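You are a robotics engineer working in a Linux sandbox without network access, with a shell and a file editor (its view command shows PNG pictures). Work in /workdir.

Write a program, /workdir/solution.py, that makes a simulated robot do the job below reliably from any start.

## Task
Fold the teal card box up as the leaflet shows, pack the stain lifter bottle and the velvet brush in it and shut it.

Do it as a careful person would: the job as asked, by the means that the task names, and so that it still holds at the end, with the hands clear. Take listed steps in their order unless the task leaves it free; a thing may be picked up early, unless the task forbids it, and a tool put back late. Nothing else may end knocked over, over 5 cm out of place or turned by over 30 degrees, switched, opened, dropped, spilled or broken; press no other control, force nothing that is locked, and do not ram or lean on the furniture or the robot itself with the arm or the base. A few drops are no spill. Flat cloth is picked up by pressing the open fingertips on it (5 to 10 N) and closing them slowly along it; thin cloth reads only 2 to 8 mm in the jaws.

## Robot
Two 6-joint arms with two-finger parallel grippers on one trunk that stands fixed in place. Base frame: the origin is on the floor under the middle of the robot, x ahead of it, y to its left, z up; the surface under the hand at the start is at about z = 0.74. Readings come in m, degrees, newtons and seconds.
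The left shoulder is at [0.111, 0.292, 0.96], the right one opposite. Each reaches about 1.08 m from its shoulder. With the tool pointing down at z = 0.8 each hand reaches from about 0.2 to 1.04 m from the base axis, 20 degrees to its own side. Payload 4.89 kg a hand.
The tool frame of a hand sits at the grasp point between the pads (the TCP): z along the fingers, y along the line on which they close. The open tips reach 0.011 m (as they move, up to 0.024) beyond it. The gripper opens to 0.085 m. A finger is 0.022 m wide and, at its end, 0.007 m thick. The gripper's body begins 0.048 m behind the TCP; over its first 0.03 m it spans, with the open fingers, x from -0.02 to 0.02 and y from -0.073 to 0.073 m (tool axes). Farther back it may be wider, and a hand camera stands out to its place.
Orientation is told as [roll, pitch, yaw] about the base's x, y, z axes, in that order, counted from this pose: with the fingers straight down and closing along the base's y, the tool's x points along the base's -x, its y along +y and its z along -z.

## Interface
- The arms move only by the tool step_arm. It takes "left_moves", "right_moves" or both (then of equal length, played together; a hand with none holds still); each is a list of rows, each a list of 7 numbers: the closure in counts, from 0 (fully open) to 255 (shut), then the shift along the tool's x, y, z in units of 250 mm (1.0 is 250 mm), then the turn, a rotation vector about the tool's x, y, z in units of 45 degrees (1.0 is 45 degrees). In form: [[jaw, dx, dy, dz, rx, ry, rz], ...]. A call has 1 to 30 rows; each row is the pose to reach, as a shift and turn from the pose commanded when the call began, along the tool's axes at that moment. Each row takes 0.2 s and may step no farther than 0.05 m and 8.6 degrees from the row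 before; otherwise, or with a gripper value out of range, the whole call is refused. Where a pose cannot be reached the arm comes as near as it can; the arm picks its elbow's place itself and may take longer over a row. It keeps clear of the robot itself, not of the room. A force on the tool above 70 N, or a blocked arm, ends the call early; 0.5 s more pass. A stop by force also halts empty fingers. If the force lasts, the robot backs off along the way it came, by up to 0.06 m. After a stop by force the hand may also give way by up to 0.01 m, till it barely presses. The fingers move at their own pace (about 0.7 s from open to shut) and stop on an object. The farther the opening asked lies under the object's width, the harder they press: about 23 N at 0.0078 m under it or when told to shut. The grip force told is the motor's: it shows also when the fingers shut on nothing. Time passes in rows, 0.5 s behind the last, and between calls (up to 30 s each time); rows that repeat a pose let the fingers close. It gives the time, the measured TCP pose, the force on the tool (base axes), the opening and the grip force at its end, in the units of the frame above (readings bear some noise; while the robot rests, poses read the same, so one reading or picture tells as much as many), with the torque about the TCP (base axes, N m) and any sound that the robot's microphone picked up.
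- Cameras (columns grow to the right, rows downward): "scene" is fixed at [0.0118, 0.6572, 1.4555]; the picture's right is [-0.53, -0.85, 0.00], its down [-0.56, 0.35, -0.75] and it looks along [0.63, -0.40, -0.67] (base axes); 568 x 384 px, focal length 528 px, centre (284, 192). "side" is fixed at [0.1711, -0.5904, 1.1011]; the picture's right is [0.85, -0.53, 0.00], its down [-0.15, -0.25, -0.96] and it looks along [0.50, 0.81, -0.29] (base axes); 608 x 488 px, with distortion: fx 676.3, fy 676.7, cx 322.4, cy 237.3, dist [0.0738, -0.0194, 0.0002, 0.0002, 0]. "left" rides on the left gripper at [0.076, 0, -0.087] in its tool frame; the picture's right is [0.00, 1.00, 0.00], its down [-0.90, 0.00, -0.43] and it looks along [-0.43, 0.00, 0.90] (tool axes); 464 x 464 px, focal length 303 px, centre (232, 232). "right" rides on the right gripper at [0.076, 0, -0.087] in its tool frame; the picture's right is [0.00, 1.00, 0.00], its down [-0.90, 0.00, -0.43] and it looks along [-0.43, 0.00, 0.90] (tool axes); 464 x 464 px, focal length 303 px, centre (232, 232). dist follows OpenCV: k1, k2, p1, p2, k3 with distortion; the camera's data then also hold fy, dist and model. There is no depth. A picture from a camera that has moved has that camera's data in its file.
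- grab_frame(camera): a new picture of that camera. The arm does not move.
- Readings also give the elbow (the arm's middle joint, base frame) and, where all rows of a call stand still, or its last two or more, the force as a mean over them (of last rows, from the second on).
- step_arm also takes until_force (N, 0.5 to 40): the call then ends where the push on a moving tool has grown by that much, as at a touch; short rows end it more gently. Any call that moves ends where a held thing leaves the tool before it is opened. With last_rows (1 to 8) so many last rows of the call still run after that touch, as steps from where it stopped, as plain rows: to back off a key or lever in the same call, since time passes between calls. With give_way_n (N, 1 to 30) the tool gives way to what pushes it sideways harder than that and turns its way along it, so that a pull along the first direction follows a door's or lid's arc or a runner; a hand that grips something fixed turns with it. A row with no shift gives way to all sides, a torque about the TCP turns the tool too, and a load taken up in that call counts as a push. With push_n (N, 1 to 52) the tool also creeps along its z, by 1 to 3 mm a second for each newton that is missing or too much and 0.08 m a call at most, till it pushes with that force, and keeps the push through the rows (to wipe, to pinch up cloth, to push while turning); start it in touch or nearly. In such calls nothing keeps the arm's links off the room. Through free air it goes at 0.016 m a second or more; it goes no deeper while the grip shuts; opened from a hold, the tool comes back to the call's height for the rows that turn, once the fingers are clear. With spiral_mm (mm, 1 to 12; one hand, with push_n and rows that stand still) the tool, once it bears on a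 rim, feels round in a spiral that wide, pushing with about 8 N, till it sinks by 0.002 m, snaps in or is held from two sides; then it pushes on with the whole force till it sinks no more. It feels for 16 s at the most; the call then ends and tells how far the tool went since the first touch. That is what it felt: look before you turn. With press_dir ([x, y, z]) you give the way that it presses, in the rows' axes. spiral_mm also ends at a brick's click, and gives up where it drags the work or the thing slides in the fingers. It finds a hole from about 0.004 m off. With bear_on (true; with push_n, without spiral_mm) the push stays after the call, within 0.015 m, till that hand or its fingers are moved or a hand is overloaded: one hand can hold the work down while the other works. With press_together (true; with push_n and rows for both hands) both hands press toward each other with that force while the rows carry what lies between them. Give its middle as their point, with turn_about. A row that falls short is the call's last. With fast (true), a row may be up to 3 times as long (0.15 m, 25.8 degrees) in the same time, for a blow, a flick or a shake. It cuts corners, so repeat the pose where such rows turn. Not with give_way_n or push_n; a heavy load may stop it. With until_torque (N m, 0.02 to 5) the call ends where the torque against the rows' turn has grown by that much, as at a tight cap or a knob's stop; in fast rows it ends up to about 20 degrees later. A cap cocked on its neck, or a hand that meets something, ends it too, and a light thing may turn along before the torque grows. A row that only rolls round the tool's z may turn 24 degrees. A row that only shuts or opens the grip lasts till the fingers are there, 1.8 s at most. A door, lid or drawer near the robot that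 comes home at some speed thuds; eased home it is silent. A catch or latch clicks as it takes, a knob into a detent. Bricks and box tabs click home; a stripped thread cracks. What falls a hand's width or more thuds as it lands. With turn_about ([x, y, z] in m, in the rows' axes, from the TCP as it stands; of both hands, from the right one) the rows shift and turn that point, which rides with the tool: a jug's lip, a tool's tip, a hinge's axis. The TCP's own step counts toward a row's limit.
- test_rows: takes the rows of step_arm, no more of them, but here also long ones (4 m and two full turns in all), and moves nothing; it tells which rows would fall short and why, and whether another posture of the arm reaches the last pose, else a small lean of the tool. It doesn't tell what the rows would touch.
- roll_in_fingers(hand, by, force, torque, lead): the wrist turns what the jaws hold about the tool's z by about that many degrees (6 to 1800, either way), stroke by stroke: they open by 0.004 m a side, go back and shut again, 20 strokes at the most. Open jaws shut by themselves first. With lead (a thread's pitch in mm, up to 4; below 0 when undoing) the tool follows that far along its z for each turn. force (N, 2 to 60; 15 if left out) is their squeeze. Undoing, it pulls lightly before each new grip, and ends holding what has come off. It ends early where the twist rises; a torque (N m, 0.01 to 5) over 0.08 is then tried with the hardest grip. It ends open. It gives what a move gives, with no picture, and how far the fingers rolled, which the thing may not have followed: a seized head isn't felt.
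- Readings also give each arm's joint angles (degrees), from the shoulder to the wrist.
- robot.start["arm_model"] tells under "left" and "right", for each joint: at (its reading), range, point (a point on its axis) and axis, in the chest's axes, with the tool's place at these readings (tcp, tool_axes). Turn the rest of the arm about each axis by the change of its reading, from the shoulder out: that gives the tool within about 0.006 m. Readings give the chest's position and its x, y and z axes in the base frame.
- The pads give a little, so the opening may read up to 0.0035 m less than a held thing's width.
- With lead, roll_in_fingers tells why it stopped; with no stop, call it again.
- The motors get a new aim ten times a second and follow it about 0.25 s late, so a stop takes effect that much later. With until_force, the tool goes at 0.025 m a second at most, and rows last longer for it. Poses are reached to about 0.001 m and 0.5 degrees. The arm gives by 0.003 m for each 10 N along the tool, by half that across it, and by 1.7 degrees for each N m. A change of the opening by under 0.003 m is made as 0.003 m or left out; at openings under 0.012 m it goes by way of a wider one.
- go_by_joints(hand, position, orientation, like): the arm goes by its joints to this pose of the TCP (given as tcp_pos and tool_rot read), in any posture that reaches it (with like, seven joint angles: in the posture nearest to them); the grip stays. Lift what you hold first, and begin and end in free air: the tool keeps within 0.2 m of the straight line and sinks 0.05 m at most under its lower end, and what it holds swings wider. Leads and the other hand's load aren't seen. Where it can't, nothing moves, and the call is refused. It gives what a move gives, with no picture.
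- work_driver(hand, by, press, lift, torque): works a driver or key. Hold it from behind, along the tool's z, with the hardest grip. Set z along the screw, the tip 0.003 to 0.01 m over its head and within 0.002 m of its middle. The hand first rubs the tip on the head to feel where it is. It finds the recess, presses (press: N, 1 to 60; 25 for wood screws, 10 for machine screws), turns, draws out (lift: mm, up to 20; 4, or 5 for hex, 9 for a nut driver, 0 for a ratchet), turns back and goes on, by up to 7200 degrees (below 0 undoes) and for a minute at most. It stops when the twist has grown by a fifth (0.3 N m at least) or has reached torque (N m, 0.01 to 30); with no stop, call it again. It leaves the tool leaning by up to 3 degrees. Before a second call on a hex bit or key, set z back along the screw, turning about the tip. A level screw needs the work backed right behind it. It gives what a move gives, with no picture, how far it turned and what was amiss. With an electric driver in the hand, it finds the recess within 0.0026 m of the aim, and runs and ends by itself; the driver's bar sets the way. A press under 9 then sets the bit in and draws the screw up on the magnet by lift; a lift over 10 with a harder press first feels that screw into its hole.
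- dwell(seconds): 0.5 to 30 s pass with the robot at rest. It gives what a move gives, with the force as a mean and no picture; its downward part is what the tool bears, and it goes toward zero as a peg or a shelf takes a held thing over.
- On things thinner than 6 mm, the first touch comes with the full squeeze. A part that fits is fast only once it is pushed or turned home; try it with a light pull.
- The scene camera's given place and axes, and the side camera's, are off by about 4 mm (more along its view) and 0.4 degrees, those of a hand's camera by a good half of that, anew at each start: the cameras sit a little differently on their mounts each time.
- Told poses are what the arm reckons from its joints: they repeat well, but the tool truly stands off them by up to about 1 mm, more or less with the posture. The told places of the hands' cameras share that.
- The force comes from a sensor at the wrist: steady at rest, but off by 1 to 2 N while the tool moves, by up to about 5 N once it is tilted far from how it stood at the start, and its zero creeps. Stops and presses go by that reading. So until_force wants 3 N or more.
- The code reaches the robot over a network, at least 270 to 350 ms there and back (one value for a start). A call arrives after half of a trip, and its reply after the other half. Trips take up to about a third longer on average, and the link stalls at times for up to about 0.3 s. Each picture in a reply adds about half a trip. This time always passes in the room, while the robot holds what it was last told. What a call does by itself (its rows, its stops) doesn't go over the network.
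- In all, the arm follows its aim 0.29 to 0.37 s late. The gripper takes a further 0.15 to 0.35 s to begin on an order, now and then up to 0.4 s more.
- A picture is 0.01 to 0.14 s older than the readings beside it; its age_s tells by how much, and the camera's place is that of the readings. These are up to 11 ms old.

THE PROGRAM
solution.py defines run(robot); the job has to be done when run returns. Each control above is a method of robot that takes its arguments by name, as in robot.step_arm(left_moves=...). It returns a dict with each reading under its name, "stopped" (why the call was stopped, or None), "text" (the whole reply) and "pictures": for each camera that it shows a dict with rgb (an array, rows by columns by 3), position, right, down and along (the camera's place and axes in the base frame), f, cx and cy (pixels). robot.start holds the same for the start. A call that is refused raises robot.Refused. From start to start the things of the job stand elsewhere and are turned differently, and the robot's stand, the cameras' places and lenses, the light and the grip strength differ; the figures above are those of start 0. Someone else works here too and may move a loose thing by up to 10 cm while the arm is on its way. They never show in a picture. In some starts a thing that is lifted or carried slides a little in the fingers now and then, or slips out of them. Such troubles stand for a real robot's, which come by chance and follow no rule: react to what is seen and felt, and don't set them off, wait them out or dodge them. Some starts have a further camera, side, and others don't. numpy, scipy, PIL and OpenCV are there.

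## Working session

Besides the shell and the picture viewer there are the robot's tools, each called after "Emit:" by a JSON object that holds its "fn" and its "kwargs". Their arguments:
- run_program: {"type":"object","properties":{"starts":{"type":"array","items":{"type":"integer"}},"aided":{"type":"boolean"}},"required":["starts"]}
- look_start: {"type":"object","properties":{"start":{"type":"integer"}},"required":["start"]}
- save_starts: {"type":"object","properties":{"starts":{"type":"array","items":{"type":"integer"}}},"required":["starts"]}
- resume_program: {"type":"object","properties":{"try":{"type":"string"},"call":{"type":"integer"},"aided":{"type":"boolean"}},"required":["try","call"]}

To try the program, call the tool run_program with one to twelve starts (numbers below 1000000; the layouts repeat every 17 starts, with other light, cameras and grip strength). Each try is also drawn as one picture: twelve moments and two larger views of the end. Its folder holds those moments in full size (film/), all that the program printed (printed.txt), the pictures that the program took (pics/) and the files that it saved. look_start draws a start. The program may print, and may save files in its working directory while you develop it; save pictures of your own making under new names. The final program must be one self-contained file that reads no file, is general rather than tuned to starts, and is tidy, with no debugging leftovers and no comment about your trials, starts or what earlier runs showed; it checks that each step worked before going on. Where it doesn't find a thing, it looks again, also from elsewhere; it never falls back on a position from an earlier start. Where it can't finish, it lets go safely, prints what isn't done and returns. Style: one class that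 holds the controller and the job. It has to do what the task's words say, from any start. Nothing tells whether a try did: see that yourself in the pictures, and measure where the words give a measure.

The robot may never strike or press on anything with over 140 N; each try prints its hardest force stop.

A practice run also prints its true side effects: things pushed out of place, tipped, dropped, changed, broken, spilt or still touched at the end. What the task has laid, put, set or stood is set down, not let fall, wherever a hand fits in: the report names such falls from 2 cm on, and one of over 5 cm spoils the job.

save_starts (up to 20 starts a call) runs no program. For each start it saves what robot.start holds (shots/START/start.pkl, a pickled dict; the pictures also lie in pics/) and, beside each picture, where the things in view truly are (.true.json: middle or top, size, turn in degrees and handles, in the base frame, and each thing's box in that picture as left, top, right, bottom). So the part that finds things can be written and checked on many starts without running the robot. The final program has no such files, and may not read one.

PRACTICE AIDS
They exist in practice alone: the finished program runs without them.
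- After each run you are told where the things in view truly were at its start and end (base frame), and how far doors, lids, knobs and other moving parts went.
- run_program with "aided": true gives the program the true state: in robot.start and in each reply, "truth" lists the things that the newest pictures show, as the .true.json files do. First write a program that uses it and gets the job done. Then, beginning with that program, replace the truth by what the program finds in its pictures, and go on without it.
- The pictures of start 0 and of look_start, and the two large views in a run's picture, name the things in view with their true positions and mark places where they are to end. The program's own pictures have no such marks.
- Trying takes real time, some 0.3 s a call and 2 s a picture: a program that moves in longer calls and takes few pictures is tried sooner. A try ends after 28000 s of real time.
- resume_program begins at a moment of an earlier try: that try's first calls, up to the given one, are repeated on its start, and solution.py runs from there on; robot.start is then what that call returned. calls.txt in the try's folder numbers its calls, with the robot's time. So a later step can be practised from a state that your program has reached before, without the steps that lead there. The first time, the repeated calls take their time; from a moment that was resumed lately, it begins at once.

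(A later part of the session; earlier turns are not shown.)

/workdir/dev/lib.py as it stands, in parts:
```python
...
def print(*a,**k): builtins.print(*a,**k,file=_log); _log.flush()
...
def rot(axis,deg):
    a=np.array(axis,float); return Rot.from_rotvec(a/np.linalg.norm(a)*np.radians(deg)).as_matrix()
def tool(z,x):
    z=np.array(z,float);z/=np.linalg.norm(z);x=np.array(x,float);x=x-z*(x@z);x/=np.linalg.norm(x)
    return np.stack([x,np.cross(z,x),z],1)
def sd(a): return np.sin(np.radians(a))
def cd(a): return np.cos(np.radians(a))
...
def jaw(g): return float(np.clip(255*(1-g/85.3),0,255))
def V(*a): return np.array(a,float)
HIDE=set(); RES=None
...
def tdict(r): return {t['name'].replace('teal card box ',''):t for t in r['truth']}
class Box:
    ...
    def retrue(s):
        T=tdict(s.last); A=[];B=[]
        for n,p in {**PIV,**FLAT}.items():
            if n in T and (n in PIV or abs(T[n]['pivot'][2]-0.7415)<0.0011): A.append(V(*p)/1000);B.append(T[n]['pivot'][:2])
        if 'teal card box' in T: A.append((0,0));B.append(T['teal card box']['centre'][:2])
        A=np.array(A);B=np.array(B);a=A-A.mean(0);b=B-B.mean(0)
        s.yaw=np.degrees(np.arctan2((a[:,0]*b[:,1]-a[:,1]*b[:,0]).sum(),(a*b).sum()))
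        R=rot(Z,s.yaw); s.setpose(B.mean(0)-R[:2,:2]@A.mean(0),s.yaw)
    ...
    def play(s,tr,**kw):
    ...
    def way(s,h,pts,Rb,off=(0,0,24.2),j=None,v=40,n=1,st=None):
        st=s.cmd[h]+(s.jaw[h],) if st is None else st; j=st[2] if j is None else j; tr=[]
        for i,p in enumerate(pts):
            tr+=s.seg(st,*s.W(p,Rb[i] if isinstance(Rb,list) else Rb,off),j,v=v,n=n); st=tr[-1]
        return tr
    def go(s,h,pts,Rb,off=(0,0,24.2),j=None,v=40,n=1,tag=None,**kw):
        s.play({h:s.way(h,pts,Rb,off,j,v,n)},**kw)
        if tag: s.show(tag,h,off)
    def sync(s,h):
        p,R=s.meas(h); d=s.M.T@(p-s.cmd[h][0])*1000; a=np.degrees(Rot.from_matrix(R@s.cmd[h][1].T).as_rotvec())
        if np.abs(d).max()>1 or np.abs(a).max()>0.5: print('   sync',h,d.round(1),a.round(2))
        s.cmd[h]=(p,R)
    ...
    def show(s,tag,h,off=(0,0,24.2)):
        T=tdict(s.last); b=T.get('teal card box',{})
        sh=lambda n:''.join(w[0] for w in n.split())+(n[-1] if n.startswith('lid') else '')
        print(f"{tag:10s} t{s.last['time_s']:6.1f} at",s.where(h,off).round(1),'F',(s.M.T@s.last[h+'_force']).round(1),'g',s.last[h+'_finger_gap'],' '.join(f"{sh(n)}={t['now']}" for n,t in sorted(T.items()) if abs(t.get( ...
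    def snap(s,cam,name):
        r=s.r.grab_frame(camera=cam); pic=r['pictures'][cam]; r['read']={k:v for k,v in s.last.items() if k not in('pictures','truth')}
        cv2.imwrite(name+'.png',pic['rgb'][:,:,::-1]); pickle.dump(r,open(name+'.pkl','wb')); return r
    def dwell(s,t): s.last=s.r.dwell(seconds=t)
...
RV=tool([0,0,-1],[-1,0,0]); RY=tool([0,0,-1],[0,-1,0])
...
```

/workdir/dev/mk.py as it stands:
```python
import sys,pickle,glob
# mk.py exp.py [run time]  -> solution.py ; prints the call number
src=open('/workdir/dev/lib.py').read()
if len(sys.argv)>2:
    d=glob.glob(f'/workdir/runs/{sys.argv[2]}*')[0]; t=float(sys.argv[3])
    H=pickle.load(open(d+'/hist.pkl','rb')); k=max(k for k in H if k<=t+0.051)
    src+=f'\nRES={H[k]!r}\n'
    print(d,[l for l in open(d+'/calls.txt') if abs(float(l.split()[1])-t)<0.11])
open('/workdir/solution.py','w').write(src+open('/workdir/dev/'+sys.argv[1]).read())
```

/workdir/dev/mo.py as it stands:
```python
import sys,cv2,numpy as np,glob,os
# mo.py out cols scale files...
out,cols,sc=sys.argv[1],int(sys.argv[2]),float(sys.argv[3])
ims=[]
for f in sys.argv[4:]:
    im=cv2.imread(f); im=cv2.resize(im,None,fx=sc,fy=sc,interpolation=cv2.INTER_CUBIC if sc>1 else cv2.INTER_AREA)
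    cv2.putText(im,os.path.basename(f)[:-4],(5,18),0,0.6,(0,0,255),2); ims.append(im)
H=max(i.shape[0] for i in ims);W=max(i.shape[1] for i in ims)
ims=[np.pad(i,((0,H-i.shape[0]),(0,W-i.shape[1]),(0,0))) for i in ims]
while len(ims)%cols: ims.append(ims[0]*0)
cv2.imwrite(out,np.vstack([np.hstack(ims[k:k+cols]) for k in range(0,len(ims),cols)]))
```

Emit:
{"fn": "resume_program", "kwargs": {"try": "026_start4", "call": 85, "aided": true}}

```text
start 4: the program ran to its end; ended at 286 s after 35 calls; force stops 0; side effects: care box is still touched; care box lid is still touched; care box flap is still touched; picture: runs/027_start4/film.png
truly, at the start (base frame, m): teal card box middle [0.632, 0.276, 0.741], turned -175.0 degrees; stain lifter bottle middle [0.557, 0.537, 0.75], turned 8.0 degrees; teal card box inside top [0.632, 0.274, 0.743], turned -175.0 degrees; velvet brush middle [0.729, -0.105, 0.751], turned 94.0 degrees; teal card box right front ear middle [0.507, 0.369, 0.741], turned to -0.0 degrees (shut 90.0, open 0.0); teal card box inner wall middle [0.617, 0.433, 0.741], turned to 0.0 degrees (shut 90.0, open 0.0); teal card box wall top middle [0.62, 0.406, 0.741], turned to -0.0 degrees (shut 90.0, open 0.0); teal card box front wall middle [0.622, 0.379, 0.741], turned to -0.0 degrees (shut 90.0, open 0.0); teal card box lid flap middle [0.66, -0.018, 0.741], turned to 0.0 degrees (shut 90.0, open 0.0); scrap tray middle [0.535, 0.715, 0.755], turned -90.0 degrees; teal card box right lid wing middle [0.546, 0.063, 0.741], turned to 0.0 degrees (shut 90.0, open 0.0); teal card box right side middle [0.517, 0.265, 0.741], turned to 0.0 degrees (shut 90.0, open 0.0); teal card box lid middle [0.651, 0.075, 0.741],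 turned to 0.0 degrees (shut 90.0, open 0.0); teal card box right back ear middle [0.527, 0.163, 0.741], turned to 0.0 degrees (shut 90.0, open 0.0); teal card box back wall middle [0.642, 0.173, 0.741], turned to -0.0 degrees (shut 90.0, open 0.0); teal card box left lid wing middle [0.756, 0.082, 0.741], turned to 0.0 degrees (shut 90.0, open 0.0)
truly, at the end (base frame, m): teal card box middle [0.618, 0.274, 0.741], turned -176.0 degrees; stain lifter bottle middle [0.557, 0.537, 0.75], turned 8.0 degrees; teal card box inside top [0.618, 0.272, 0.743], turned -176.0 degrees; velvet brush middle [0.729, -0.105, 0.751], turned 94.0 degrees; teal card box lid flap middle [0.634, 0.041, 0.848], turned to 101.4 degrees (shut 90.0, open 0.0); teal card box left back ear middle [0.688, 0.203, 0.766], turned to 90.3 degrees (shut 90.0, open 0.0); teal card box right back ear middle [0.559, 0.195, 0.766], turned to 93.0 degrees (shut 90.0, open 0.0); teal card box back wall middle [0.625, 0.171, 0.746], turned to 11.0 degrees (shut 90.0, open 0.0); teal card box inner wall middle [0.613, 0.346, 0.766], turned to 88.8 degrees (shut 90.0, open 0.0); teal card box left side middle [0.71, 0.28, 0.766], turned to 89.2 degrees (shut 90.0, open 0.0); teal card box right side middle [0.527, 0.268, 0.766], turned to 89.2 degrees (shut 90.0, open 0.0); teal card box wall top middle [0.613, 0.35, 0.79], turned to 90.4 degrees (shut 90.0, open 0.0); teal card box front wall middle [0.613, 0.353, 0.766], turned to 89.4 degrees (shut 90.0, open 0.0); teal card box lid middle [0.631, 0.087, 0.793], turned to 23.8 degrees (shut 90.0, open 0.0); teal card box right lid wing middle [0.545, 0.089, 0.81], turned to 93.8 degrees (shut 90.0, open 0.0); teal card box left lid wing middle [0.716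, 0.101, 0.81], turned to 93.6 degrees (shut 90.0, open 0.0)
truly, parts that move: teal card box right front ear turns from 90 (shut) to 0 (open) degrees: -0 at the start, -0 to 89.6 on the way, 89.6 at the end; teal card box inner wall turns from 90 (shut) to 0 (open) degrees: 0 at the start, 0 to 88.9 on the way, 88.8 at the end; teal card box wall top turns from 90 (shut) to 0 (open) degrees: -0 at the start, -0 to 90.5 on the way, 90.4 at the end; teal card box front wall turns from 90 (shut) to 0 (open) degrees: -0 at the start, -0 to 89.4 on the way, 89.4 at the end; teal card box lid flap turns from 90 (shut) to 0 (open) degrees: 0 at the start, 0 to 172 on the way, 101.4 at the end; teal card box right lid wing turns from 90 (shut) to 0 (open) degrees: 0 at the start, 0 to 163.1 on the way, 93.8 at the end; teal card box right side turns from 90 (shut) to 0 (open) degrees: 0 at the start, 0 to 89.2 on the way, 89.2 at the end; teal card box lid turns from 90 (shut) to 0 (open) degrees: 0 at the start, -0.5 to 23.8 on the way, 23.8 at the end
```

```bash
cd /workdir; cat $(dev/L)/log.txt | cut -c1-220; d=$(dev/L); python3 dev/mo.py dev/a.png 3 0.9 $d/r1.png $d/r2.png $d/r3.png
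```

```text
box [0.6175 0.269  0.74  ] -176.7398955600754
   sync right [ 0.2 -1.1  2. ] [-1.53  0.41  0.15]
hold       t 212.9 at [  1.1 165.1   0.2] F [-7.   0.5 31.9] g 0.0 lbe=90.4 ls=89.2 rbe=93.1 rs=89.2 | [0.617, 0.269, 0.741] -177.0 0
   sync right [-0.5 -0.4  1. ] [-0.18 -0.41 -0.35]
lifted     t 218.1 at [113.4 217.5  28.2] F [17.7  3.2 10.8] g 0.0 lbe=90.4 llw=44.7 ls=89.2 rbe=93.1 rs=89.2 | [0.618, 0.269, 0.742] -178.0 0
off        t 220.7 at [130.4 215.4   0.1] F [-0.9  1.1  0.9] g 0.0 lbe=90.4 llw=18.9 ls=89.2 rbe=93.1 rs=89.2 | [0.618, 0.269, 0.742] -178.0 0
over       t 224.4 at [ 60.8 215.7  11.3] F [1.  1.6 4.1] g 0.0 lbe=90.4 llw=162.2 ls=89.2 rbe=93.0 rs=89.2 | [0.618, 0.269, 0.742] -178.0 0
held       t 228.2 at [ 60.8 215.7  11. ] F [0.9 1.6 3.6] g 0.0 lbe=90.4 llw=162.9 ls=89.2 rbe=93.0 rs=89.2 | [0.618, 0.269, 0.742] -178.0 0
free       t 230.5 at [118.4 215.6  63.8] F [-0.3  0.5  0. ] g 0.0 lbe=90.4 llw=93.7 ls=89.2 rbe=93.0 rs=89.2 | [0.618, 0.269, 0.742] -178.0 0
lifted     t 238.2 at [-112.8  216.1   21.7] F [-22.    6.6   8.3] g 0.0 lbe=90.4 llw=93.7 ls=89.2 rbe=93.0 rlw=33.5 rs=89.2 | [0.622, 0.27, 0.742] -177.0 0
off        t 239.9 at [-129.4  215.2    1.1] F [-0.3  0.4  0.7] g 0.0 lbe=90.4 llw=93.7 ls=89.2 rbe=93.0 rlw=11.7 rs=89.2 | [0.622, 0.27, 0.742] -177.0 0
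over       t 243.6 at [-59.7 215.2  11.7] F [-2.8  0.3  3.8] g 0.0 lbe=90.4 llw=93.7 ls=89.2 rbe=93.0 rlw=162.0 rs=89.2 | [0.622, 0.27, 0.742] -177.0 0
held       t 247.4 at [-59.3 215.2  11. ] F [-2.4  0.6  2.9] g 0.0 lbe=90.4 llw=93.7 ls=89.2 rbe=93.0 rlw=163.1 rs=89.2 | [0.622, 0.27, 0.742] -177.0 0
free       t 249.8 at [-116.4  215.8   64.6] F [0.1 1.  0.2] g 0.0 lbe=90.4 llw=93.7 ls=89.2 rbe=93.0 rlw=93.8 rs=89.2 | [0.622, 0.27, 0.742] -177.0 0
lifted     t 259.4 at [  0.6 301.3  26.6] F [-4.5 23.  14.3] g 0.0 lbe=90.4 llw=93.7 ls=89.2 lfp=42.1 rbe=93.0 rlw=93.8 rs=89.2 | [0.619, 0.274, 0.742] -176.0 0
off        t 261.1 at [ -0.3 317.2   1.6] F [-0.1  0.2  0.1] g 0.0 lbe=90.4 llw=93.7 ls=89.2 lfp=17.1 rbe=93.0 rlw=93.8 rs=89.2 | [0.619, 0.274, 0.742] -176.0 0
over       t 264.8 at [  0.4 245.4   6.7] F [-0.   2.2  3.9] g 0.0 lbe=90.4 llw=93.7 ls=89.2 lfp=172.0 rbe=93.0 rlw=93.8 rs=89.2 | [0.619, 0.274, 0.742] -176.0 0
held       t 268.6 at [  0.4 245.6   6.6] F [-1.4  2.2  3.3] g 0.0 lbe=90.4 llw=93.7 ls=89.2 lfp=172.0 rbe=93.0 rlw=93.8 rs=89.2 | [0.619, 0.274, 0.742] -176.0 0
free       t 270.9 at [  0.  304.6  64.7] F [-0.6  0.1  0. ] g 0.0 lbe=90.4 llw=93.7 ls=89.2 lfp=99.5 rbe=93.0 rlw=93.8 rs=89.2 | [0.619, 0.274, 0.742] -176.0 0
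hold       t 277.4 at [ 0.2 21.   0.2] F [-13.5   2.   46.1] g 0.0 lbe=90.3 llw=93.7 ls=89.2 lfp=99.5 rbe=93.0 rs=89.2 | [0.618, 0.273, 0.741] -176.0 0
pushed     t 281.1 at [  0.7 276.2   0.2] F [-2.  13.   2.8] g 0.0 lbe=90.3 llw=93.7 ls=89.2 lfp=101.0 rbe=93.0 rs=89.2 | [0.618, 0.273, 0.741] -176.0 0
up 15      t 283.0 at [  1.  268.7  48.7] F [ 0.3 10.8  2.4] g 0.0 bw=6.4 lbe=90.3 llw=93.7 ls=89.2 ld=10.6 lfp=101.4 rbe=93.0 rs=89.2 | [0.618, 0.274, 0.741] -176.0 0
up 30      t 285.1 at [  1.4 247.9  93.8] F [1.8 5.1 1.6] g 0.0 bw=11.0 lbe=90.3 ls=89.2 ld=23.8 lfp=101.4 rbe=93.0 rlw=93.8 rs=89.2 | [0.618, 0.274, 0.741] -176.0 0
```

View /workdir/dev/a.png

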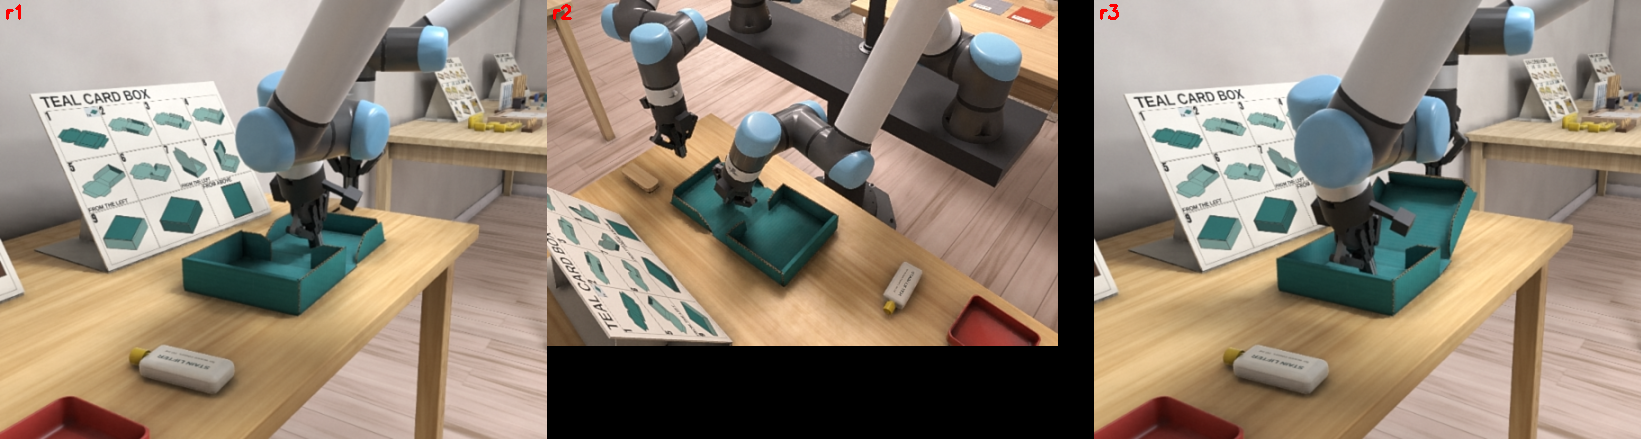

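```bash
cd /workdir; cat > dev/e18.py <<'E'
def d2(a): return V(0,cd(a),sd(a))
def lidpt(bw,ld,s=148.1,out=1.5): return V(0,79.1,1.5)+47.9*d2(bw)+s*d2(bw+ld)+out*d2(bw+ld-90)
def ang(c,n): return tdict(c.last)[n]['now']
def run(robot):
    c=Box(robot); F,B=c.F,c.B; c.jaw[F]=255; HIDE.update('fw iw wt lfe rfe'.split())
    RG=tool([0,sd(25),-cd(25)],[-1,0,0]); og=(0,-7,24.2); RZ=tool([0,0,-1],[0,1,0])
    of=(-11,0,24.2); P=lambda a,b:V(0,79.1+a,b)
    c.go(B,[P(191*cd(t),191*sd(t)-t*0.1) for t in np.linspace(30,55,6)[1:]],RZ,of,tag='up 55')
    c.go(B,[P(191*cd(t),191*sd(t)-t*0.1) for t in np.linspace(55,35,4)[1:]]+[P(205,100)],RZ,of,tag='rel')
    c.go(F,[[0,20,10],[0,0,90],[0,-77,75],[0,-77,55]],RG,og); c.sync(F); c.go(F,[[0,-77,40]],RG,og,n=3,tag='hold'); c.retrue()
    bw,ld=ang(c,'back wall'),ang(c,'lid'); e=lidpt(bw,ld); print(e)
    c.go(B,[e+V(0,15,-18)],RZ,of); c.sync(B); c.go(B,[e+V(0,0,-18)],RZ,of,tag='touch')
    def P2(b,l):
        return lidpt(b,l)+V(0,0,-18) if b+l<90 else lidpt(b,l,130)
    for b0,b1,l0,l1 in ((bw,45,ld,22),(45,70,22,22),(70,92,22,24)):
        c.go(B,[P2(b0+(b1-b0)*t,l0+(l1-l0)*t) for t in np.linspace(0,1,6)[1:]],RZ,of,tag=f'bw {b1}')
    c.snap('side','r1')
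    for l0,l1 in ((24,40),(40,55),(55,68),(68,76),(76,84),(84,91)):
        c.go(B,[P2(90,l) for l in np.linspace(l0,l1,4)[1:]],RZ,of,tag=f'ld {l1}')
    c.snap('side','r2')
    c.go(B,[P2(90,93)],RZ,of,n=3,tag='press'); c.dwell(2); c.show('held',B,of)
    for z in (55,60,70,90,130):
        c.go(B,[[0,-51,z]],RZ,of,n=2,tag=f'z{z}')
    c.snap('side','r3')
E
python3 dev/mk.py e18.py 027 285.1; tail -3 runs/027*/calls.txt
```

```text
/workdir/runs/027_start4 ['119 285.1 s step_arm\n']
118 283.0 s step_arm
119 285.1 s step_arm
120 285.4 s grab_frame
```

Emit:
{"fn": "resume_program", "kwargs": {"try": "027_start4", "call": 119, "aided": true}}

```text
start 4: the program crashed; ended at 321 s after 23 calls; force stops 0; side effects: care box roll is still touched; picture: runs/028_start4/film.png
truly, at the start (base frame, m): teal card box middle [0.632, 0.276, 0.741], turned -175.0 degrees; stain lifter bottle middle [0.557, 0.537, 0.75], turned 8.0 degrees; teal card box inside top [0.632, 0.274, 0.743], turned -175.0 degrees; velvet brush middle [0.729, -0.105, 0.751], turned 94.0 degrees; teal card box right front ear middle [0.507, 0.369, 0.741], turned to -0.0 degrees (shut 90.0, open 0.0); teal card box inner wall middle [0.617, 0.433, 0.741], turned to 0.0 degrees (shut 90.0, open 0.0); teal card box wall top middle [0.62, 0.406, 0.741], turned to -0.0 degrees (shut 90.0, open 0.0); teal card box front wall middle [0.622, 0.379, 0.741], turned to -0.0 degrees (shut 90.0, open 0.0); teal card box lid flap middle [0.66, -0.018, 0.741], turned to 0.0 degrees (shut 90.0, open 0.0); scrap tray middle [0.535, 0.715, 0.755], turned -90.0 degrees; teal card box right lid wing middle [0.546, 0.063, 0.741], turned to 0.0 degrees (shut 90.0, open 0.0); teal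 card box right side middle [0.517, 0.265, 0.741], turned to 0.0 degrees (shut 90.0, open 0.0); teal card box lid middle [0.651, 0.075, 0.741], turned to 0.0 degrees (shut 90.0, open 0.0); teal card box right back ear middle [0.527, 0.163, 0.741], turned to 0.0 degrees (shut 90.0, open 0.0); teal card box back wall middle [0.642, 0.173, 0.741], turned to -0.0 degrees (shut 90.0, open 0.0); teal card box left lid wing middle [0.756, 0.082, 0.741], turned to 0.0 degrees (shut 90.0, open 0.0)
truly, at the end (base frame, m): teal card box middle [0.62, 0.277, 0.742], turned -176.0 degrees; stain lifter bottle middle [0.557, 0.537, 0.75], turned 8.0 degrees; teal card box inside top [0.62, 0.276, 0.743], turned -176.0 degrees; velvet brush middle [0.729, -0.105, 0.751], turned 94.0 degrees; teal card box wall top middle [0.615, 0.353, 0.789], turned to 94.9 degrees (shut 90.0, open 0.0); teal card box front wall middle [0.615, 0.357, 0.766], turned to 89.4 degrees (shut 90.0, open 0.0); teal card box inner wall middle [0.615, 0.349, 0.765], turned to 84.2 degrees (shut 90.0, open 0.0); teal card box right side middle [0.529, 0.271, 0.766], turned to 89.8 degrees (shut 90.0, open 0.0); teal card box left side middle [0.711, 0.283, 0.766], turned to 89.8 degrees (shut 90.0, open 0.0); teal card box right back ear middle [0.561, 0.199, 0.766], turned to 92.9 degrees (shut 90.0, open 0.0); teal card box left back ear middle [0.69, 0.206, 0.766], turned to 90.3 degrees (shut 90.0, open 0.0); teal card box back wall middle [0.627, 0.174, 0.742], turned to -0.1 degrees (shut 90.0, open 0.0); teal card box lid middle [0.633, 0.085, 0.776], turned to 27.7 degrees (shut 90.0, open 0.0); teal card box right lid wing middle [0.547, 0.085, 0.794], turned to 93.8 degrees (shut 90.0, open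 0.0); teal card box left lid wing middle [0.718, 0.096, 0.794], turned to 93.6 degrees (shut 90.0, open 0.0); teal card box lid flap middle [0.636, 0.031, 0.826], turned to 99.1 degrees (shut 90.0, open 0.0)
truly, parts that move: teal card box right front ear turns from 90 (shut) to 0 (open) degrees: -0 at the start, -0 to -0 on the way, -0 at the end; teal card box inner wall turns from 90 (shut) to 0 (open) degrees: 0 at the start, 0 to 88.8 on the way, 84.2 at the end; teal card box wall top turns from 90 (shut) to 0 (open) degrees: -0 at the start, -0 to 94.9 on the way, 94.9 at the end; teal card box front wall turns from 90 (shut) to 0 (open) degrees: -0 at the start, -0 to 90.5 on the way, 89.4 at the end; teal card box lid flap turns from 90 (shut) to 0 (open) degrees: 0 at the start, 0 to 172 on the way, 99.1 at the end; teal card box right lid wing turns from 90 (shut) to 0 (open) degrees: 0 at the start, 0 to 163.1 on the way, 93.8 at the end; teal card box right side turns from 90 (shut) to 0 (open) degrees: 0 at the start, 0 to 89.8 on the way, 89.8 at the end; teal card box lid turns from 90 (shut) to 0 (open) degrees: 0 at the start, -0.2 to 51.9 on the way, 27.7 at the end
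Traceback (most recent call last):
  File "solution.py", line 164, in run
    c.go(B,[[0,-51,z]],RZ,of,n=2,tag=f'z{z}')
    ~~~~^^^^^^^^^^^^^^^^^^^^^^^^^^^^^^^^^^^^^
  File "solution.py", line 78, in go
    s.play({h:s.way(h,pts,Rb,off,j,v,n)},**kw)
    ~~~~~~^^^^^^^^^^^^^^^^^^^^^^^^^^^^^^^^^^^^
  File "solution.py", line 57, in play
    if 'out of reach' in s.last['text']: raise RuntimeError('reach')
                                         ^^^^^^^^^^^^^^^^^^^^^^^^^^^
RuntimeError: reach
```

```bash
cd /workdir; cat $(dev/L)/log.txt | cut -c1-220; d=$(dev/L); python3 dev/mo.py dev/a.png 3 0.9 $d/r1.png $d/r2.png
```

```text
box [0.6184 0.274  0.74  ] -176.14955634921645
up 55      t 287.0 at [ -0.  188.7 151.6] F [-0.5  1.1  1.1] g 0.0 lbe=90.3 llw=93.6 ls=89.2 ld=9.8 lfp=99.4 rbe=93.0 rlw=93.8 rs=89.2 | [0.619, 0.274, 0.741] -176.0 0
rel        t 288.9 at [  0.3 284.3 100.7] F [-0.5  0.6  0.3] g 0.0 lbe=90.3 llw=93.6 ls=89.2 ld=9.8 lfp=99.4 rbe=93.0 rlw=93.8 rs=89.2 | [0.619, 0.274, 0.741] -176.0 0
   sync left [0.2 1.3 0.3] [ 0.11 -0.09  0.15]
hold       t 292.7 at [  0.7 -77.7  48. ] F [-4.3  2.7 21.7] g 0.0 bw=-1.2 lbe=90.3 llw=93.6 ls=89.2 ld=9.9 lfp=99.4 rbe=93.0 rlw=93.8 rs=89.2 | [0.618, 0.274, 0.743] -176.0 1
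[  0.     273.6123  21.4158]
   sync right [0.7 1.2 0.2] [-0.1  -0.01 -0.15]
touch      t 295.3 at [  0.3 273.8   2.6] F [0.3 3.2 0.6] g 0.0 bw=-1.9 lbe=90.3 llw=93.6 ls=89.2 ld=11.2 lfp=99.4 rbe=93.0 rlw=93.8 rs=89.2 | [0.619, 0.274, 0.742] -176.0 1
bw 45      t 297.2 at [ -0.1 171.8 152.8] F [-0.1  2.1 -0.3] g 0.0 bw=15.2 lbe=90.3 llw=93.6 ls=89.4 ld=51.9 lfp=99.4 rbe=93.0 rlw=93.8 rs=89.4 | [0.619, 0.275, 0.748] -176.0 4
bw 70      t 299.2 at [ -0.2  92.  176.4] F [-0.   0.5  0.7] g 0.0 bw=-1.7 lbe=90.3 llw=93.6 ls=89.4 ld=26.1 lfp=99.1 rbe=93.0 rlw=93.8 rs=89.4 | [0.619, 0.274, 0.743] -176.0 1
bw 92      t 301.1 at [ -0.1  21.3 166.1] F [-0.3  1.1  1.1] g 0.0 bw=-1.7 lbe=90.3 llw=93.6 ls=89.4 ld=26.1 lfp=99.1 rbe=93.0 rlw=93.8 rs=89.4 | [0.619, 0.275, 0.743] -176.0 1
ld 40      t 303.3 at [ -0.3  -3.7 149.5] F [-0.2  1.5  0.3] g 0.0 bw=-1.5 lbe=90.3 llw=93.6 ls=89.4 ld=26.1 lfp=99.1 rbe=93.0 rlw=93.8 rs=89.4 | [0.619, 0.275, 0.742] -176.0 0
ld 55      t 304.8 at [ -0.5 -26.7 124.7] F [-0.4  0.2  0.4] g 0.0 bw=-1.4 lbe=90.3 llw=93.6 ls=89.4 ld=26.1 lfp=99.1 rbe=93.0 rlw=93.8 rs=89.4 | [0.619, 0.275, 0.742] -176.0 0
ld 68      t 306.3 at [  0.1 -40.8  99.5] F [-0.9  0.4  0.9] g 0.0 bw=-1.4 lbe=90.3 llw=93.6 ls=89.4 ld=26.1 lfp=99.1 rbe=93.0 rlw=93.8 rs=89.4 | [0.619, 0.275, 0.742] -176.0 0
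ld 76      t 307.8 at [  0.5 -47.1  82.7] F [-1.5  4.6  2.2] g 0.0 bw=-1.2 lbe=90.3 llw=93.6 ls=89.4 ld=26.0 lfp=99.1 rbe=93.0 rlw=93.8 rs=89.4 | [0.619, 0.275, 0.743] -176.0 1
ld 84      t 309.3 at [  4.7 -52.7  70.9] F [-5.7 16.7 11.2] g 0.0 lbe=90.3 llw=93.6 ls=89.4 ld=27.0 lfp=99.1 rbe=92.9 rlw=93.8 rs=89.4 | [0.62, 0.275, 0.747] -176.0 4
ld 91      t 311.1 at [  9.7 -58.5  61.5] F [-5.1 21.4 19.8] g 0.0 lbe=90.3 llw=93.6 ls=89.5 ld=28.0 lfp=99.1 rbe=92.9 rlw=93.8 rs=89.5 | [0.62, 0.276, 0.749] -176.0 5
press      t 313.2 at [ 11.  -60.6  60.3] F [-9.  24.5 25.2] g 0.0 lbe=90.3 llw=93.6 ls=89.8 ld=28.0 lfp=99.1 rbe=92.9 rlw=93.8 rs=89.8 | [0.62, 0.276, 0.748] -176.0 5
held       t 316.0 at [ 11.  -60.5  60.2] F [-8.4 24.6 25.2] g 0.0 lbe=90.3 llw=93.6 ls=89.8 ld=28.0 lfp=99.1 rbe=92.9 rlw=93.8 rs=89.8 | [0.621, 0.277, 0.746] -176.0 3
z55        t 317.3 at [  9.7 -58.5  61.3] F [-3.8 19.4  9.7] g 0.0 lbe=90.3 llw=93.6 ls=89.8 ld=28.0 lfp=99.1 rbe=92.9 rlw=93.8 rs=89.8 | [0.621, 0.277, 0.744] -176.0 2
z60        t 318.6 at [  7.9 -55.7  62.3] F [ 1.9 15.6  4.1] g 0.0 lbe=90.3 llw=93.6 ls=89.8 ld=28.0 lfp=99.1 rbe=92.9 rlw=93.8 rs=89.8 | [0.621, 0.277, 0.743] -176.0 1
z70        t 319.9 at [  1.7 -49.5  67.9] F [ 2.2  8.5 -2.5] g 0.0 lbe=90.3 llw=93.6 ls=89.8 ld=27.7 lfp=99.1 rbe=92.9 rlw=93.8 rs=89.8 | [0.62, 0.277, 0.742] -176.0 0
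   >> right hand out of reach, approached as far as the arm can: row 1 (row 1: joint 3 at its end (1 is at the shoulder); short by 0.01 m and 0.0 degrees)
```

View /workdir/dev/a.png

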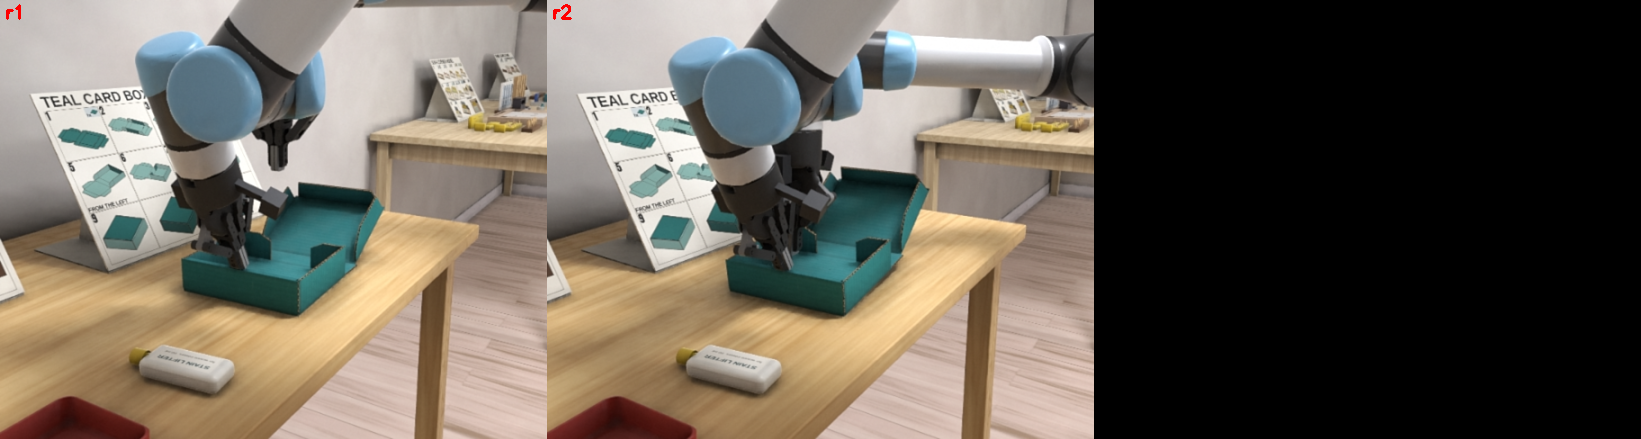

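```bash
cd /workdir; cat >> dev/lib.py <<'E'
def d2(a): return V(0,cd(a),sd(a))
def lidpt(bw,ld,s=148.1,out=1.5): return V(0,79.1,1.5)+47.9*d2(bw)+s*d2(bw+ld)+out*d2(bw+ld-90)
def ang(c,n): return tdict(c.last)[n]['now']
def RE(e): return tool([0,-cd(e),-sd(e)],[0,-sd(e),cd(e)])
RG=tool([0,sd(25),-cd(25)],[-1,0,0]); og=(0,-7,24.2); RZ=tool([0,0,-1],[0,1,0])
E
cat > dev/e19.py <<'E'
def run(robot):
    c=Box(robot); F,B=c.F,c.B; HIDE.update('fw iw wt lfe rfe lbe rbe'.split())
    c.go(B,[[0,272,70]],RV,j=jaw(30)); c.sync(B)
    c.go(B,[[0,272.5,10]],RV); c.go(B,[[0,272.5,10]],RV,j=255,n=5,tag='grasp')
    H=V(0,79.1,1.5)
    def st(a): return H+rot([1,0,0],a)@(V(0,272.5+min(a/5,3.5),10)-H), rot([1,0,0],a*0.9)@RV
    for a0,a1 in ((0,12),(12,24),(24,36),(36,44)):
        L=[st(a) for a in np.linspace(a0,a1,4)[1:]]
        c.go(B,[l[0] for l in L],[l[1] for l in L],tag=f'a{a1}')
    c.snap('side','r0')
    L=[st(a) for a in (36,28,20)]
    c.go(B,[l[0] for l in L],[l[1] for l in L],tag=f'back')
    p,R=L[-1]
    c.go(B,[p],R,j=jaw(30),n=4); c.go(B,[p-R[:,2]*60],R,tag='free')
    e=35; oc=(11,0,24.2)
    c.go(B,[[0,320,120]],RE(e),oc,j=255); c.go(B,[[0,300,30]],RE(e),oc); c.sync(B); c.go(B,[[0,247,24]],RE(e),oc,tag='under')
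    for a0,a1 in ((8,30),(30,55),(55,80),(80,91)):
        c.go(B,[lidpt(a,0,123) for a in np.linspace(a0,a1,5)[1:]],RE(e),oc,tag=f'a{a1}')
    c.go(B,[lidpt(91,l,123) for l in (7,14)],RE(e),oc,tag=f'l14'); c.dwell(3); c.show('held',B,oc); c.snap('side','r1')
    c.go(B,[lidpt(a,0,123) for a in (91,80,70,60,50,40,33)],RE(e),oc,tag=f'rest'); c.dwell(3); c.show('rest',B,oc); c.snap('side','r2')
E
python3 dev/mk.py e19.py 027 277.4
```

```text
/workdir/runs/027_start4 ['115 277.4 s step_arm\n']
```

Emit:
{"fn": "resume_program", "kwargs": {"try": "027_start4", "call": 115, "aided": true}}

```text
start 4: the program ran to its end; ended at 322 s after 24 calls; force stops 0; side effects: care box is still touched; picture: runs/029_start4/film.png
truly, at the start (base frame, m): teal card box middle [0.632, 0.276, 0.741], turned -175.0 degrees; stain lifter bottle middle [0.557, 0.537, 0.75], turned 8.0 degrees; teal card box inside top [0.632, 0.274, 0.743], turned -175.0 degrees; velvet brush middle [0.729, -0.105, 0.751], turned 94.0 degrees; teal card box right front ear middle [0.507, 0.369, 0.741], turned to -0.0 degrees (shut 90.0, open 0.0); teal card box inner wall middle [0.617, 0.433, 0.741], turned to 0.0 degrees (shut 90.0, open 0.0); teal card box wall top middle [0.62, 0.406, 0.741], turned to -0.0 degrees (shut 90.0, open 0.0); teal card box front wall middle [0.622, 0.379, 0.741], turned to -0.0 degrees (shut 90.0, open 0.0); teal card box lid flap middle [0.66, -0.018, 0.741], turned to 0.0 degrees (shut 90.0, open 0.0); scrap tray middle [0.535, 0.715, 0.755], turned -90.0 degrees; teal card box right lid wing middle [0.546, 0.063, 0.741], turned to 0.0 degrees (shut 90.0, open 0.0); teal card box right side middle [0.517, 0.265, 0.741], turned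 to 0.0 degrees (shut 90.0, open 0.0); teal card box lid middle [0.651, 0.075, 0.741], turned to 0.0 degrees (shut 90.0, open 0.0); teal card box right back ear middle [0.527, 0.163, 0.741], turned to 0.0 degrees (shut 90.0, open 0.0); teal card box back wall middle [0.642, 0.173, 0.741], turned to -0.0 degrees (shut 90.0, open 0.0); teal card box left lid wing middle [0.756, 0.082, 0.741], turned to 0.0 degrees (shut 90.0, open 0.0)
truly, at the end (base frame, m): teal card box middle [0.62, 0.274, 0.741], turned -176.0 degrees; stain lifter bottle middle [0.557, 0.537, 0.75], turned 8.0 degrees; teal card box inside top [0.62, 0.272, 0.743], turned -176.0 degrees; velvet brush middle [0.729, -0.105, 0.751], turned 94.0 degrees; teal card box lid flap middle [0.636, 0.061, 0.886], turned to 87.2 degrees (shut 90.0, open 0.0); teal card box back wall middle [0.628, 0.177, 0.757], turned to 41.3 degrees (shut 90.0, open 0.0); teal card box lid middle [0.633, 0.103, 0.822], turned to 0.2 degrees (shut 90.0, open 0.0); teal card box left back ear middle [0.691, 0.203, 0.766], turned to 90.3 degrees (shut 90.0, open 0.0); teal card box right back ear middle [0.561, 0.195, 0.766], turned to 92.9 degrees (shut 90.0, open 0.0); teal card box inner wall middle [0.615, 0.346, 0.766], turned to 88.8 degrees (shut 90.0, open 0.0); teal card box left side middle [0.712, 0.281, 0.766], turned to 89.2 degrees (shut 90.0, open 0.0); teal card box right side middle [0.529, 0.267, 0.766], turned to 89.2 degrees (shut 90.0, open 0.0); teal card box wall top middle [0.615, 0.35, 0.79], turned to 90.3 degrees (shut 90.0, open 0.0); teal card box front wall middle [0.614, 0.353, 0.766], turned to 89.4 degrees (shut 90.0, open 0.0); teal card box left front ear middle [0.677, 0.354, 0.766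], turned to 89.6 degrees (shut 90.0, open 0.0); teal card box right front ear middle [0.552, 0.345, 0.766], turned to 89.6 degrees (shut 90.0, open 0.0)
truly, parts that move: teal card box right front ear turns from 90 (shut) to 0 (open) degrees: -0 at the start, -0 to 89.6 on the way, 89.6 at the end; teal card box inner wall turns from 90 (shut) to 0 (open) degrees: 0 at the start, 0 to 88.8 on the way, 88.8 at the end; teal card box wall top turns from 90 (shut) to 0 (open) degrees: -0 at the start, -0 to 90.5 on the way, 90.3 at the end; teal card box front wall turns from 90 (shut) to 0 (open) degrees: -0 at the start, -0 to 89.4 on the way, 89.4 at the end; teal card box lid flap turns from 90 (shut) to 0 (open) degrees: 0 at the start, 0 to 172 on the way, 87.2 at the end; teal card box right lid wing turns from 90 (shut) to 0 (open) degrees: 0 at the start, 0 to 163.1 on the way, 93.8 at the end; teal card box right side turns from 90 (shut) to 0 (open) degrees: 0 at the start, 0 to 89.2 on the way, 89.2 at the end; teal card box lid turns from 90 (shut) to 0 (open) degrees: 0 at the start, -0.9 to 13.9 on the way, 0.2 at the end
```

```bash
cd /workdir; cat $(dev/L)/log.txt | cut -c1-220; d=$(dev/L); python3 dev/mo.py dev/a.png 3 0.8 $d/r0.png $d/r1.png $d/r2.png
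```

```text
box [0.6176 0.273  0.74  ] -176.16080921648816
grasp      t 284.5 at [  0.4 275.1   9.5] F [-0.5  5.9  0.9] g 0.0028 llw=93.6 ls=89.2 lfp=90.8 rlw=93.8 rs=89.2 | [0.618, 0.273, 0.741] -176.0 0
a12        t 286.0 at [  0.6 269.4  49.7] F [-0.2  0.4 -0.3] g 0.0028 bw=7.8 llw=93.6 ls=89.2 ld=5.7 lfp=87.6 rlw=93.8 rs=89.2 | [0.618, 0.273, 0.741] -176.0 0
a24        t 287.6 at [  0.7 255.1  88.6] F [ 3.1 -2.5 -1.2] g 0.0028 bw=16.7 llw=93.6 ls=89.2 ld=9.8 lfp=85.0 rlw=93.8 rs=89.2 | [0.618, 0.273, 0.741] -176.0 0
a36        t 289.1 at [  0.6 233.2 123. ] F [ 2.2 -1.2 -1.1] g 0.0032 bw=28.4 llw=93.6 ls=89.2 ld=10.1 lfp=83.8 rlw=93.8 rs=89.2 | [0.618, 0.273, 0.741] -176.0 0
a44        t 290.6 at [  0.8 214.8 143.6] F [ 0.5 -1.3 -0.5] g 0.0028 bw=36.2 llw=93.6 ls=89.2 ld=10.5 lfp=82.8 rlw=93.8 rs=89.2 | [0.619, 0.273, 0.741] -176.0 0
back       t 292.7 at [  1.5 260.9  76.7] F [ 3.3 -3.4 -0.4] g 0.0032 bw=18.3 llw=93.6 ls=89.2 ld=2.5 lfp=87.1 rlw=93.8 rs=89.2 | [0.619, 0.273, 0.741] -176.0 0
free       t 296.5 at [ -0.1 243.  133.5] F [0.1 0.6 1.5] g 0.0301 bw=9.5 llw=93.6 ls=89.2 ld=-0.9 lfp=87.2 rlw=93.8 rs=89.2 | [0.619, 0.273, 0.741] -176.0 0
under      t 303.0 at [  0.8 247.7  24.8] F [-2.   1.7 -1.4] g 0.0 bw=12.2 llw=93.6 ls=89.2 lfp=87.2 rlw=93.8 rs=89.2 | [0.62, 0.273, 0.741] -176.0 0
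a30        t 304.7 at [  0.3 229.   86.2] F [-1.2  1.3 -2.7] g 0.0 bw=26.2 llw=93.6 ls=89.2 ld=5.9 lfp=87.2 rlw=93.8 rs=89.2 | [0.62, 0.273, 0.741] -176.0 0
a55        t 306.5 at [  0.4 179.6 141.7] F [-1.7  1.5 -2.7] g 0.0 bw=47.0 llw=93.6 ls=89.2 ld=10.9 lfp=87.2 rlw=93.8 rs=89.2 | [0.62, 0.274, 0.741] -176.0 0
a80        t 308.2 at [  0.2 111.6 170.2] F [-1.9  2.3 -0.8] g 0.0 bw=72.0 llw=93.6 ls=89.2 ld=10.6 lfp=87.2 rlw=93.8 rs=89.2 | [0.62, 0.274, 0.741] -176.0 0
a91        t 309.9 at [  0.8  78.7 173.9] F [-1.6  1.3 -1.1] g 0.0 bw=83.2 llw=93.6 ls=89.2 ld=10.1 lfp=87.2 rlw=93.8 rs=89.2 | [0.62, 0.274, 0.741] -176.0 0
l14        t 311.2 at [  0.5  49.2 169.4] F [-2.4  2.1 -0.7] g 0.0 bw=90.6 llw=93.6 ls=89.2 ld=13.9 lfp=87.2 rlw=93.8 rs=89.2 | [0.62, 0.274, 0.741] -176.0 0
held       t 315.0 at [  0.7  49.3 169.8] F [-1.8  2.2 -0.7] g 0.0 bw=90.5 llw=93.6 ls=89.2 ld=13.7 lfp=87.2 rlw=93.8 rs=89.2 | [0.62, 0.274, 0.741] -176.0 0
rest       t 317.8 at [  0.7 224.3  93.4] F [-1.5  1.  -0.8] g 0.0 bw=41.3 llw=93.6 ls=89.2 lfp=87.2 rlw=93.8 rs=89.2 | [0.62, 0.274, 0.741] -176.0 0
rest       t 321.6 at [  0.9 224.2  93.5] F [-1.   0.6 -0.7] g 0.0 bw=41.3 llw=93.6 ls=89.2 lfp=87.2 rlw=93.8 rs=89.2 | [0.62, 0.274, 0.741] -176.0 0
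```

View /workdir/dev/a.png

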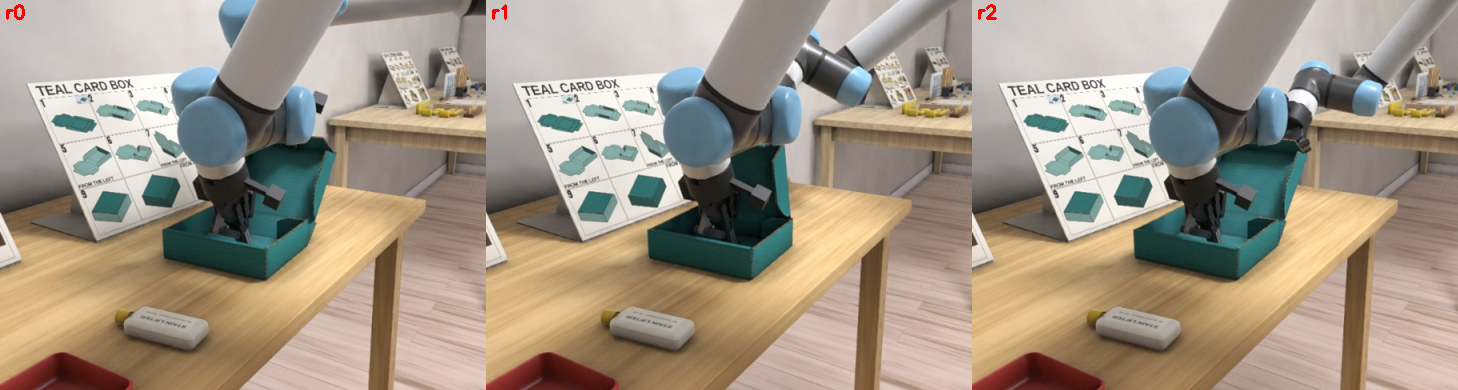

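```bash
cd /workdir; cat > dev/e20.py <<'E'
def RF(l): return tool([0,sd(l),-cd(l)],[0,-1,0])
def run(robot):
    c=Box(robot); F,B=c.F,c.B; HIDE.update('fw iw wt lfe rfe lbe rbe'.split())
    e=35; oc=(11,0,24.2); of=(-11,0,24.2)
    c.go(F,[[0,20,10],[0,0,90]],RG,og); c.go(F,[[0,-77,85],[0,-77,58]],RF(30),oc); c.sync(F); c.go(F,[[0,-77,42]],RF(30),oc,n=3,tag='hold'); c.retrue()
    c.go(B,[lidpt(a,0,123) for a in np.linspace(33,91,9)[1:]]+[lidpt(91,l,123) for l in (7,14)],RE(e),oc,tag=f'l14')
    for l0,l1 in ((14,30),(30,45),(45,55)):
        c.go(B,[lidpt(91,l,123) for l in np.linspace(l0,l1,4)[1:]],RE(e),oc,tag=f'l{l1}')
    c.go(F,[[0,-77,56]],RF(30),oc); c.go(F,[[0,-90,72]],RF(30),of,tag='F off'); c.sync(F)
    c.go(B,[lidpt(91,l,123,2) for l in (62,68)],RE(e),oc,tag=f'l68'); c.snap('side','r0')
    c.go(F,[[0,-66,70]],RF(30),of,v=6,tag='tuck')
    c.play({B:c.way(B,[lidpt(91,l,123,2) for l in (71,74,77)],RE(e),oc),F:c.way(F,[[0,-67,z] for z in (66,63,63)],RF(30),of)}); c.show('in',B,oc); c.snap('side','r1')
    c.go(F,[[0,-90,70],[0,-130,100]],RF(30),of,tag='F off')
    for l in (82,87,91,94):
        c.go(B,[lidpt(91,l,123,2)],RE(e),oc,n=2,tag=f'l{l}')
    c.dwell(2); c.show('held',B,oc); c.snap('side','r2')
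    for l in (88,84,76,60):
        c.go(B,[lidpt(91,l,123,2)],RE(e),oc,n=2,tag=f'l{l}')
    c.dwell(10); c.show('rest',B,oc); c.snap('side','r3')
E
python3 dev/mk.py e20.py 029 321.6; python3 dev/mk.py e20.py 029 317.8; tail -4 runs/029*/calls.txt
```

```text
/workdir/runs/029_start4 ['138 321.6 s dwell\n']
/workdir/runs/029_start4 ['137 317.8 s step_arm\n']
136 315.3 s grab_frame
137 317.8 s step_arm
138 321.6 s dwell
139 321.9 s grab_frame
```

Emit:
{"fn": "resume_program", "kwargs": {"try": "029_start4", "call": 137, "aided": true}}

```text
start 4: the program ran to its end; ended at 368 s after 27 calls; force stops 0; side effects: care box lid is still touched; picture: runs/030_start4/film.png
truly, at the start (base frame, m): teal card box middle [0.632, 0.276, 0.741], turned -175.0 degrees; stain lifter bottle middle [0.557, 0.537, 0.75], turned 8.0 degrees; teal card box inside top [0.632, 0.274, 0.743], turned -175.0 degrees; velvet brush middle [0.729, -0.105, 0.751], turned 94.0 degrees; teal card box right front ear middle [0.507, 0.369, 0.741], turned to -0.0 degrees (shut 90.0, open 0.0); teal card box inner wall middle [0.617, 0.433, 0.741], turned to 0.0 degrees (shut 90.0, open 0.0); teal card box wall top middle [0.62, 0.406, 0.741], turned to -0.0 degrees (shut 90.0, open 0.0); teal card box front wall middle [0.622, 0.379, 0.741], turned to -0.0 degrees (shut 90.0, open 0.0); teal card box lid flap middle [0.66, -0.018, 0.741], turned to 0.0 degrees (shut 90.0, open 0.0); scrap tray middle [0.535, 0.715, 0.755], turned -90.0 degrees; teal card box right lid wing middle [0.546, 0.063, 0.741], turned to 0.0 degrees (shut 90.0, open 0.0); teal card box right side middle [0.517, 0.265, 0.741], turned to 0.0 degrees (shut 90.0, open 0.0); teal card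 box lid middle [0.651, 0.075, 0.741], turned to 0.0 degrees (shut 90.0, open 0.0); teal card box right back ear middle [0.527, 0.163, 0.741], turned to 0.0 degrees (shut 90.0, open 0.0); teal card box back wall middle [0.642, 0.173, 0.741], turned to -0.0 degrees (shut 90.0, open 0.0); teal card box left lid wing middle [0.756, 0.082, 0.741], turned to 0.0 degrees (shut 90.0, open 0.0)
truly, at the end (base frame, m): teal card box middle [0.62, 0.28, 0.741], turned -176.0 degrees; stain lifter bottle middle [0.557, 0.537, 0.75], turned 8.0 degrees; teal card box inside top [0.62, 0.279, 0.743], turned -176.0 degrees; velvet brush middle [0.729, -0.105, 0.751], turned 94.0 degrees; teal card box lid middle [0.621, 0.264, 0.821], turned to 70.6 degrees (shut 90.0, open 0.0); teal card box lid flap middle [0.615, 0.336, 0.833], turned to 99.3 degrees (shut 90.0, open 0.0); teal card box wall top middle [0.614, 0.356, 0.79], turned to 90.3 degrees (shut 90.0, open 0.0); teal card box right lid wing middle [0.535, 0.268, 0.805], turned to 93.7 degrees (shut 90.0, open 0.0); teal card box left lid wing middle [0.706, 0.281, 0.805], turned to 93.5 degrees (shut 90.0, open 0.0); teal card box front wall middle [0.614, 0.359, 0.766], turned to 89.4 degrees (shut 90.0, open 0.0); teal card box inner wall middle [0.614, 0.352, 0.766], turned to 88.9 degrees (shut 90.0, open 0.0); teal card box back wall middle [0.626, 0.199, 0.766], turned to 84.4 degrees (shut 90.0, open 0.0); teal card box right side middle [0.528, 0.273, 0.766], turned to 89.6 degrees (shut 90.0, open 0.0); teal card box left side middle [0.711, 0.287, 0.766], turned to 89.5 degrees (shut 90.0, open 0.0); teal card box right back ear middle [0.561, 0.199, 0.766], turned to 89.2 degrees (shut 90.0, open 0.0);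 teal card box left back ear middle [0.69, 0.21, 0.766], turned to 89.2 degrees (shut 90.0, open 0.0)
truly, parts that move: teal card box right front ear turns from 90 (shut) to 0 (open) degrees: -0 at the start, -0 to -0 on the way, -0 at the end; teal card box inner wall turns from 90 (shut) to 0 (open) degrees: 0 at the start, 0 to 88.9 on the way, 88.9 at the end; teal card box wall top turns from 90 (shut) to 0 (open) degrees: -0 at the start, -0 to 90.4 on the way, 90.3 at the end; teal card box front wall turns from 90 (shut) to 0 (open) degrees: -0 at the start, -0 to 89.5 on the way, 89.4 at the end; teal card box lid flap turns from 90 (shut) to 0 (open) degrees: 0 at the start, 0 to 128.4 on the way, 99.3 at the end; teal card box right lid wing turns from 90 (shut) to 0 (open) degrees: 0 at the start, 0 to 93.8 on the way, 93.7 at the end; teal card box right side turns from 90 (shut) to 0 (open) degrees: 0 at the start, 0 to 89.7 on the way, 89.6 at the end; teal card box lid turns from 90 (shut) to 0 (open) degrees: 0 at the start, -0.9 to 92.5 on the way, 70.6 at the end
```

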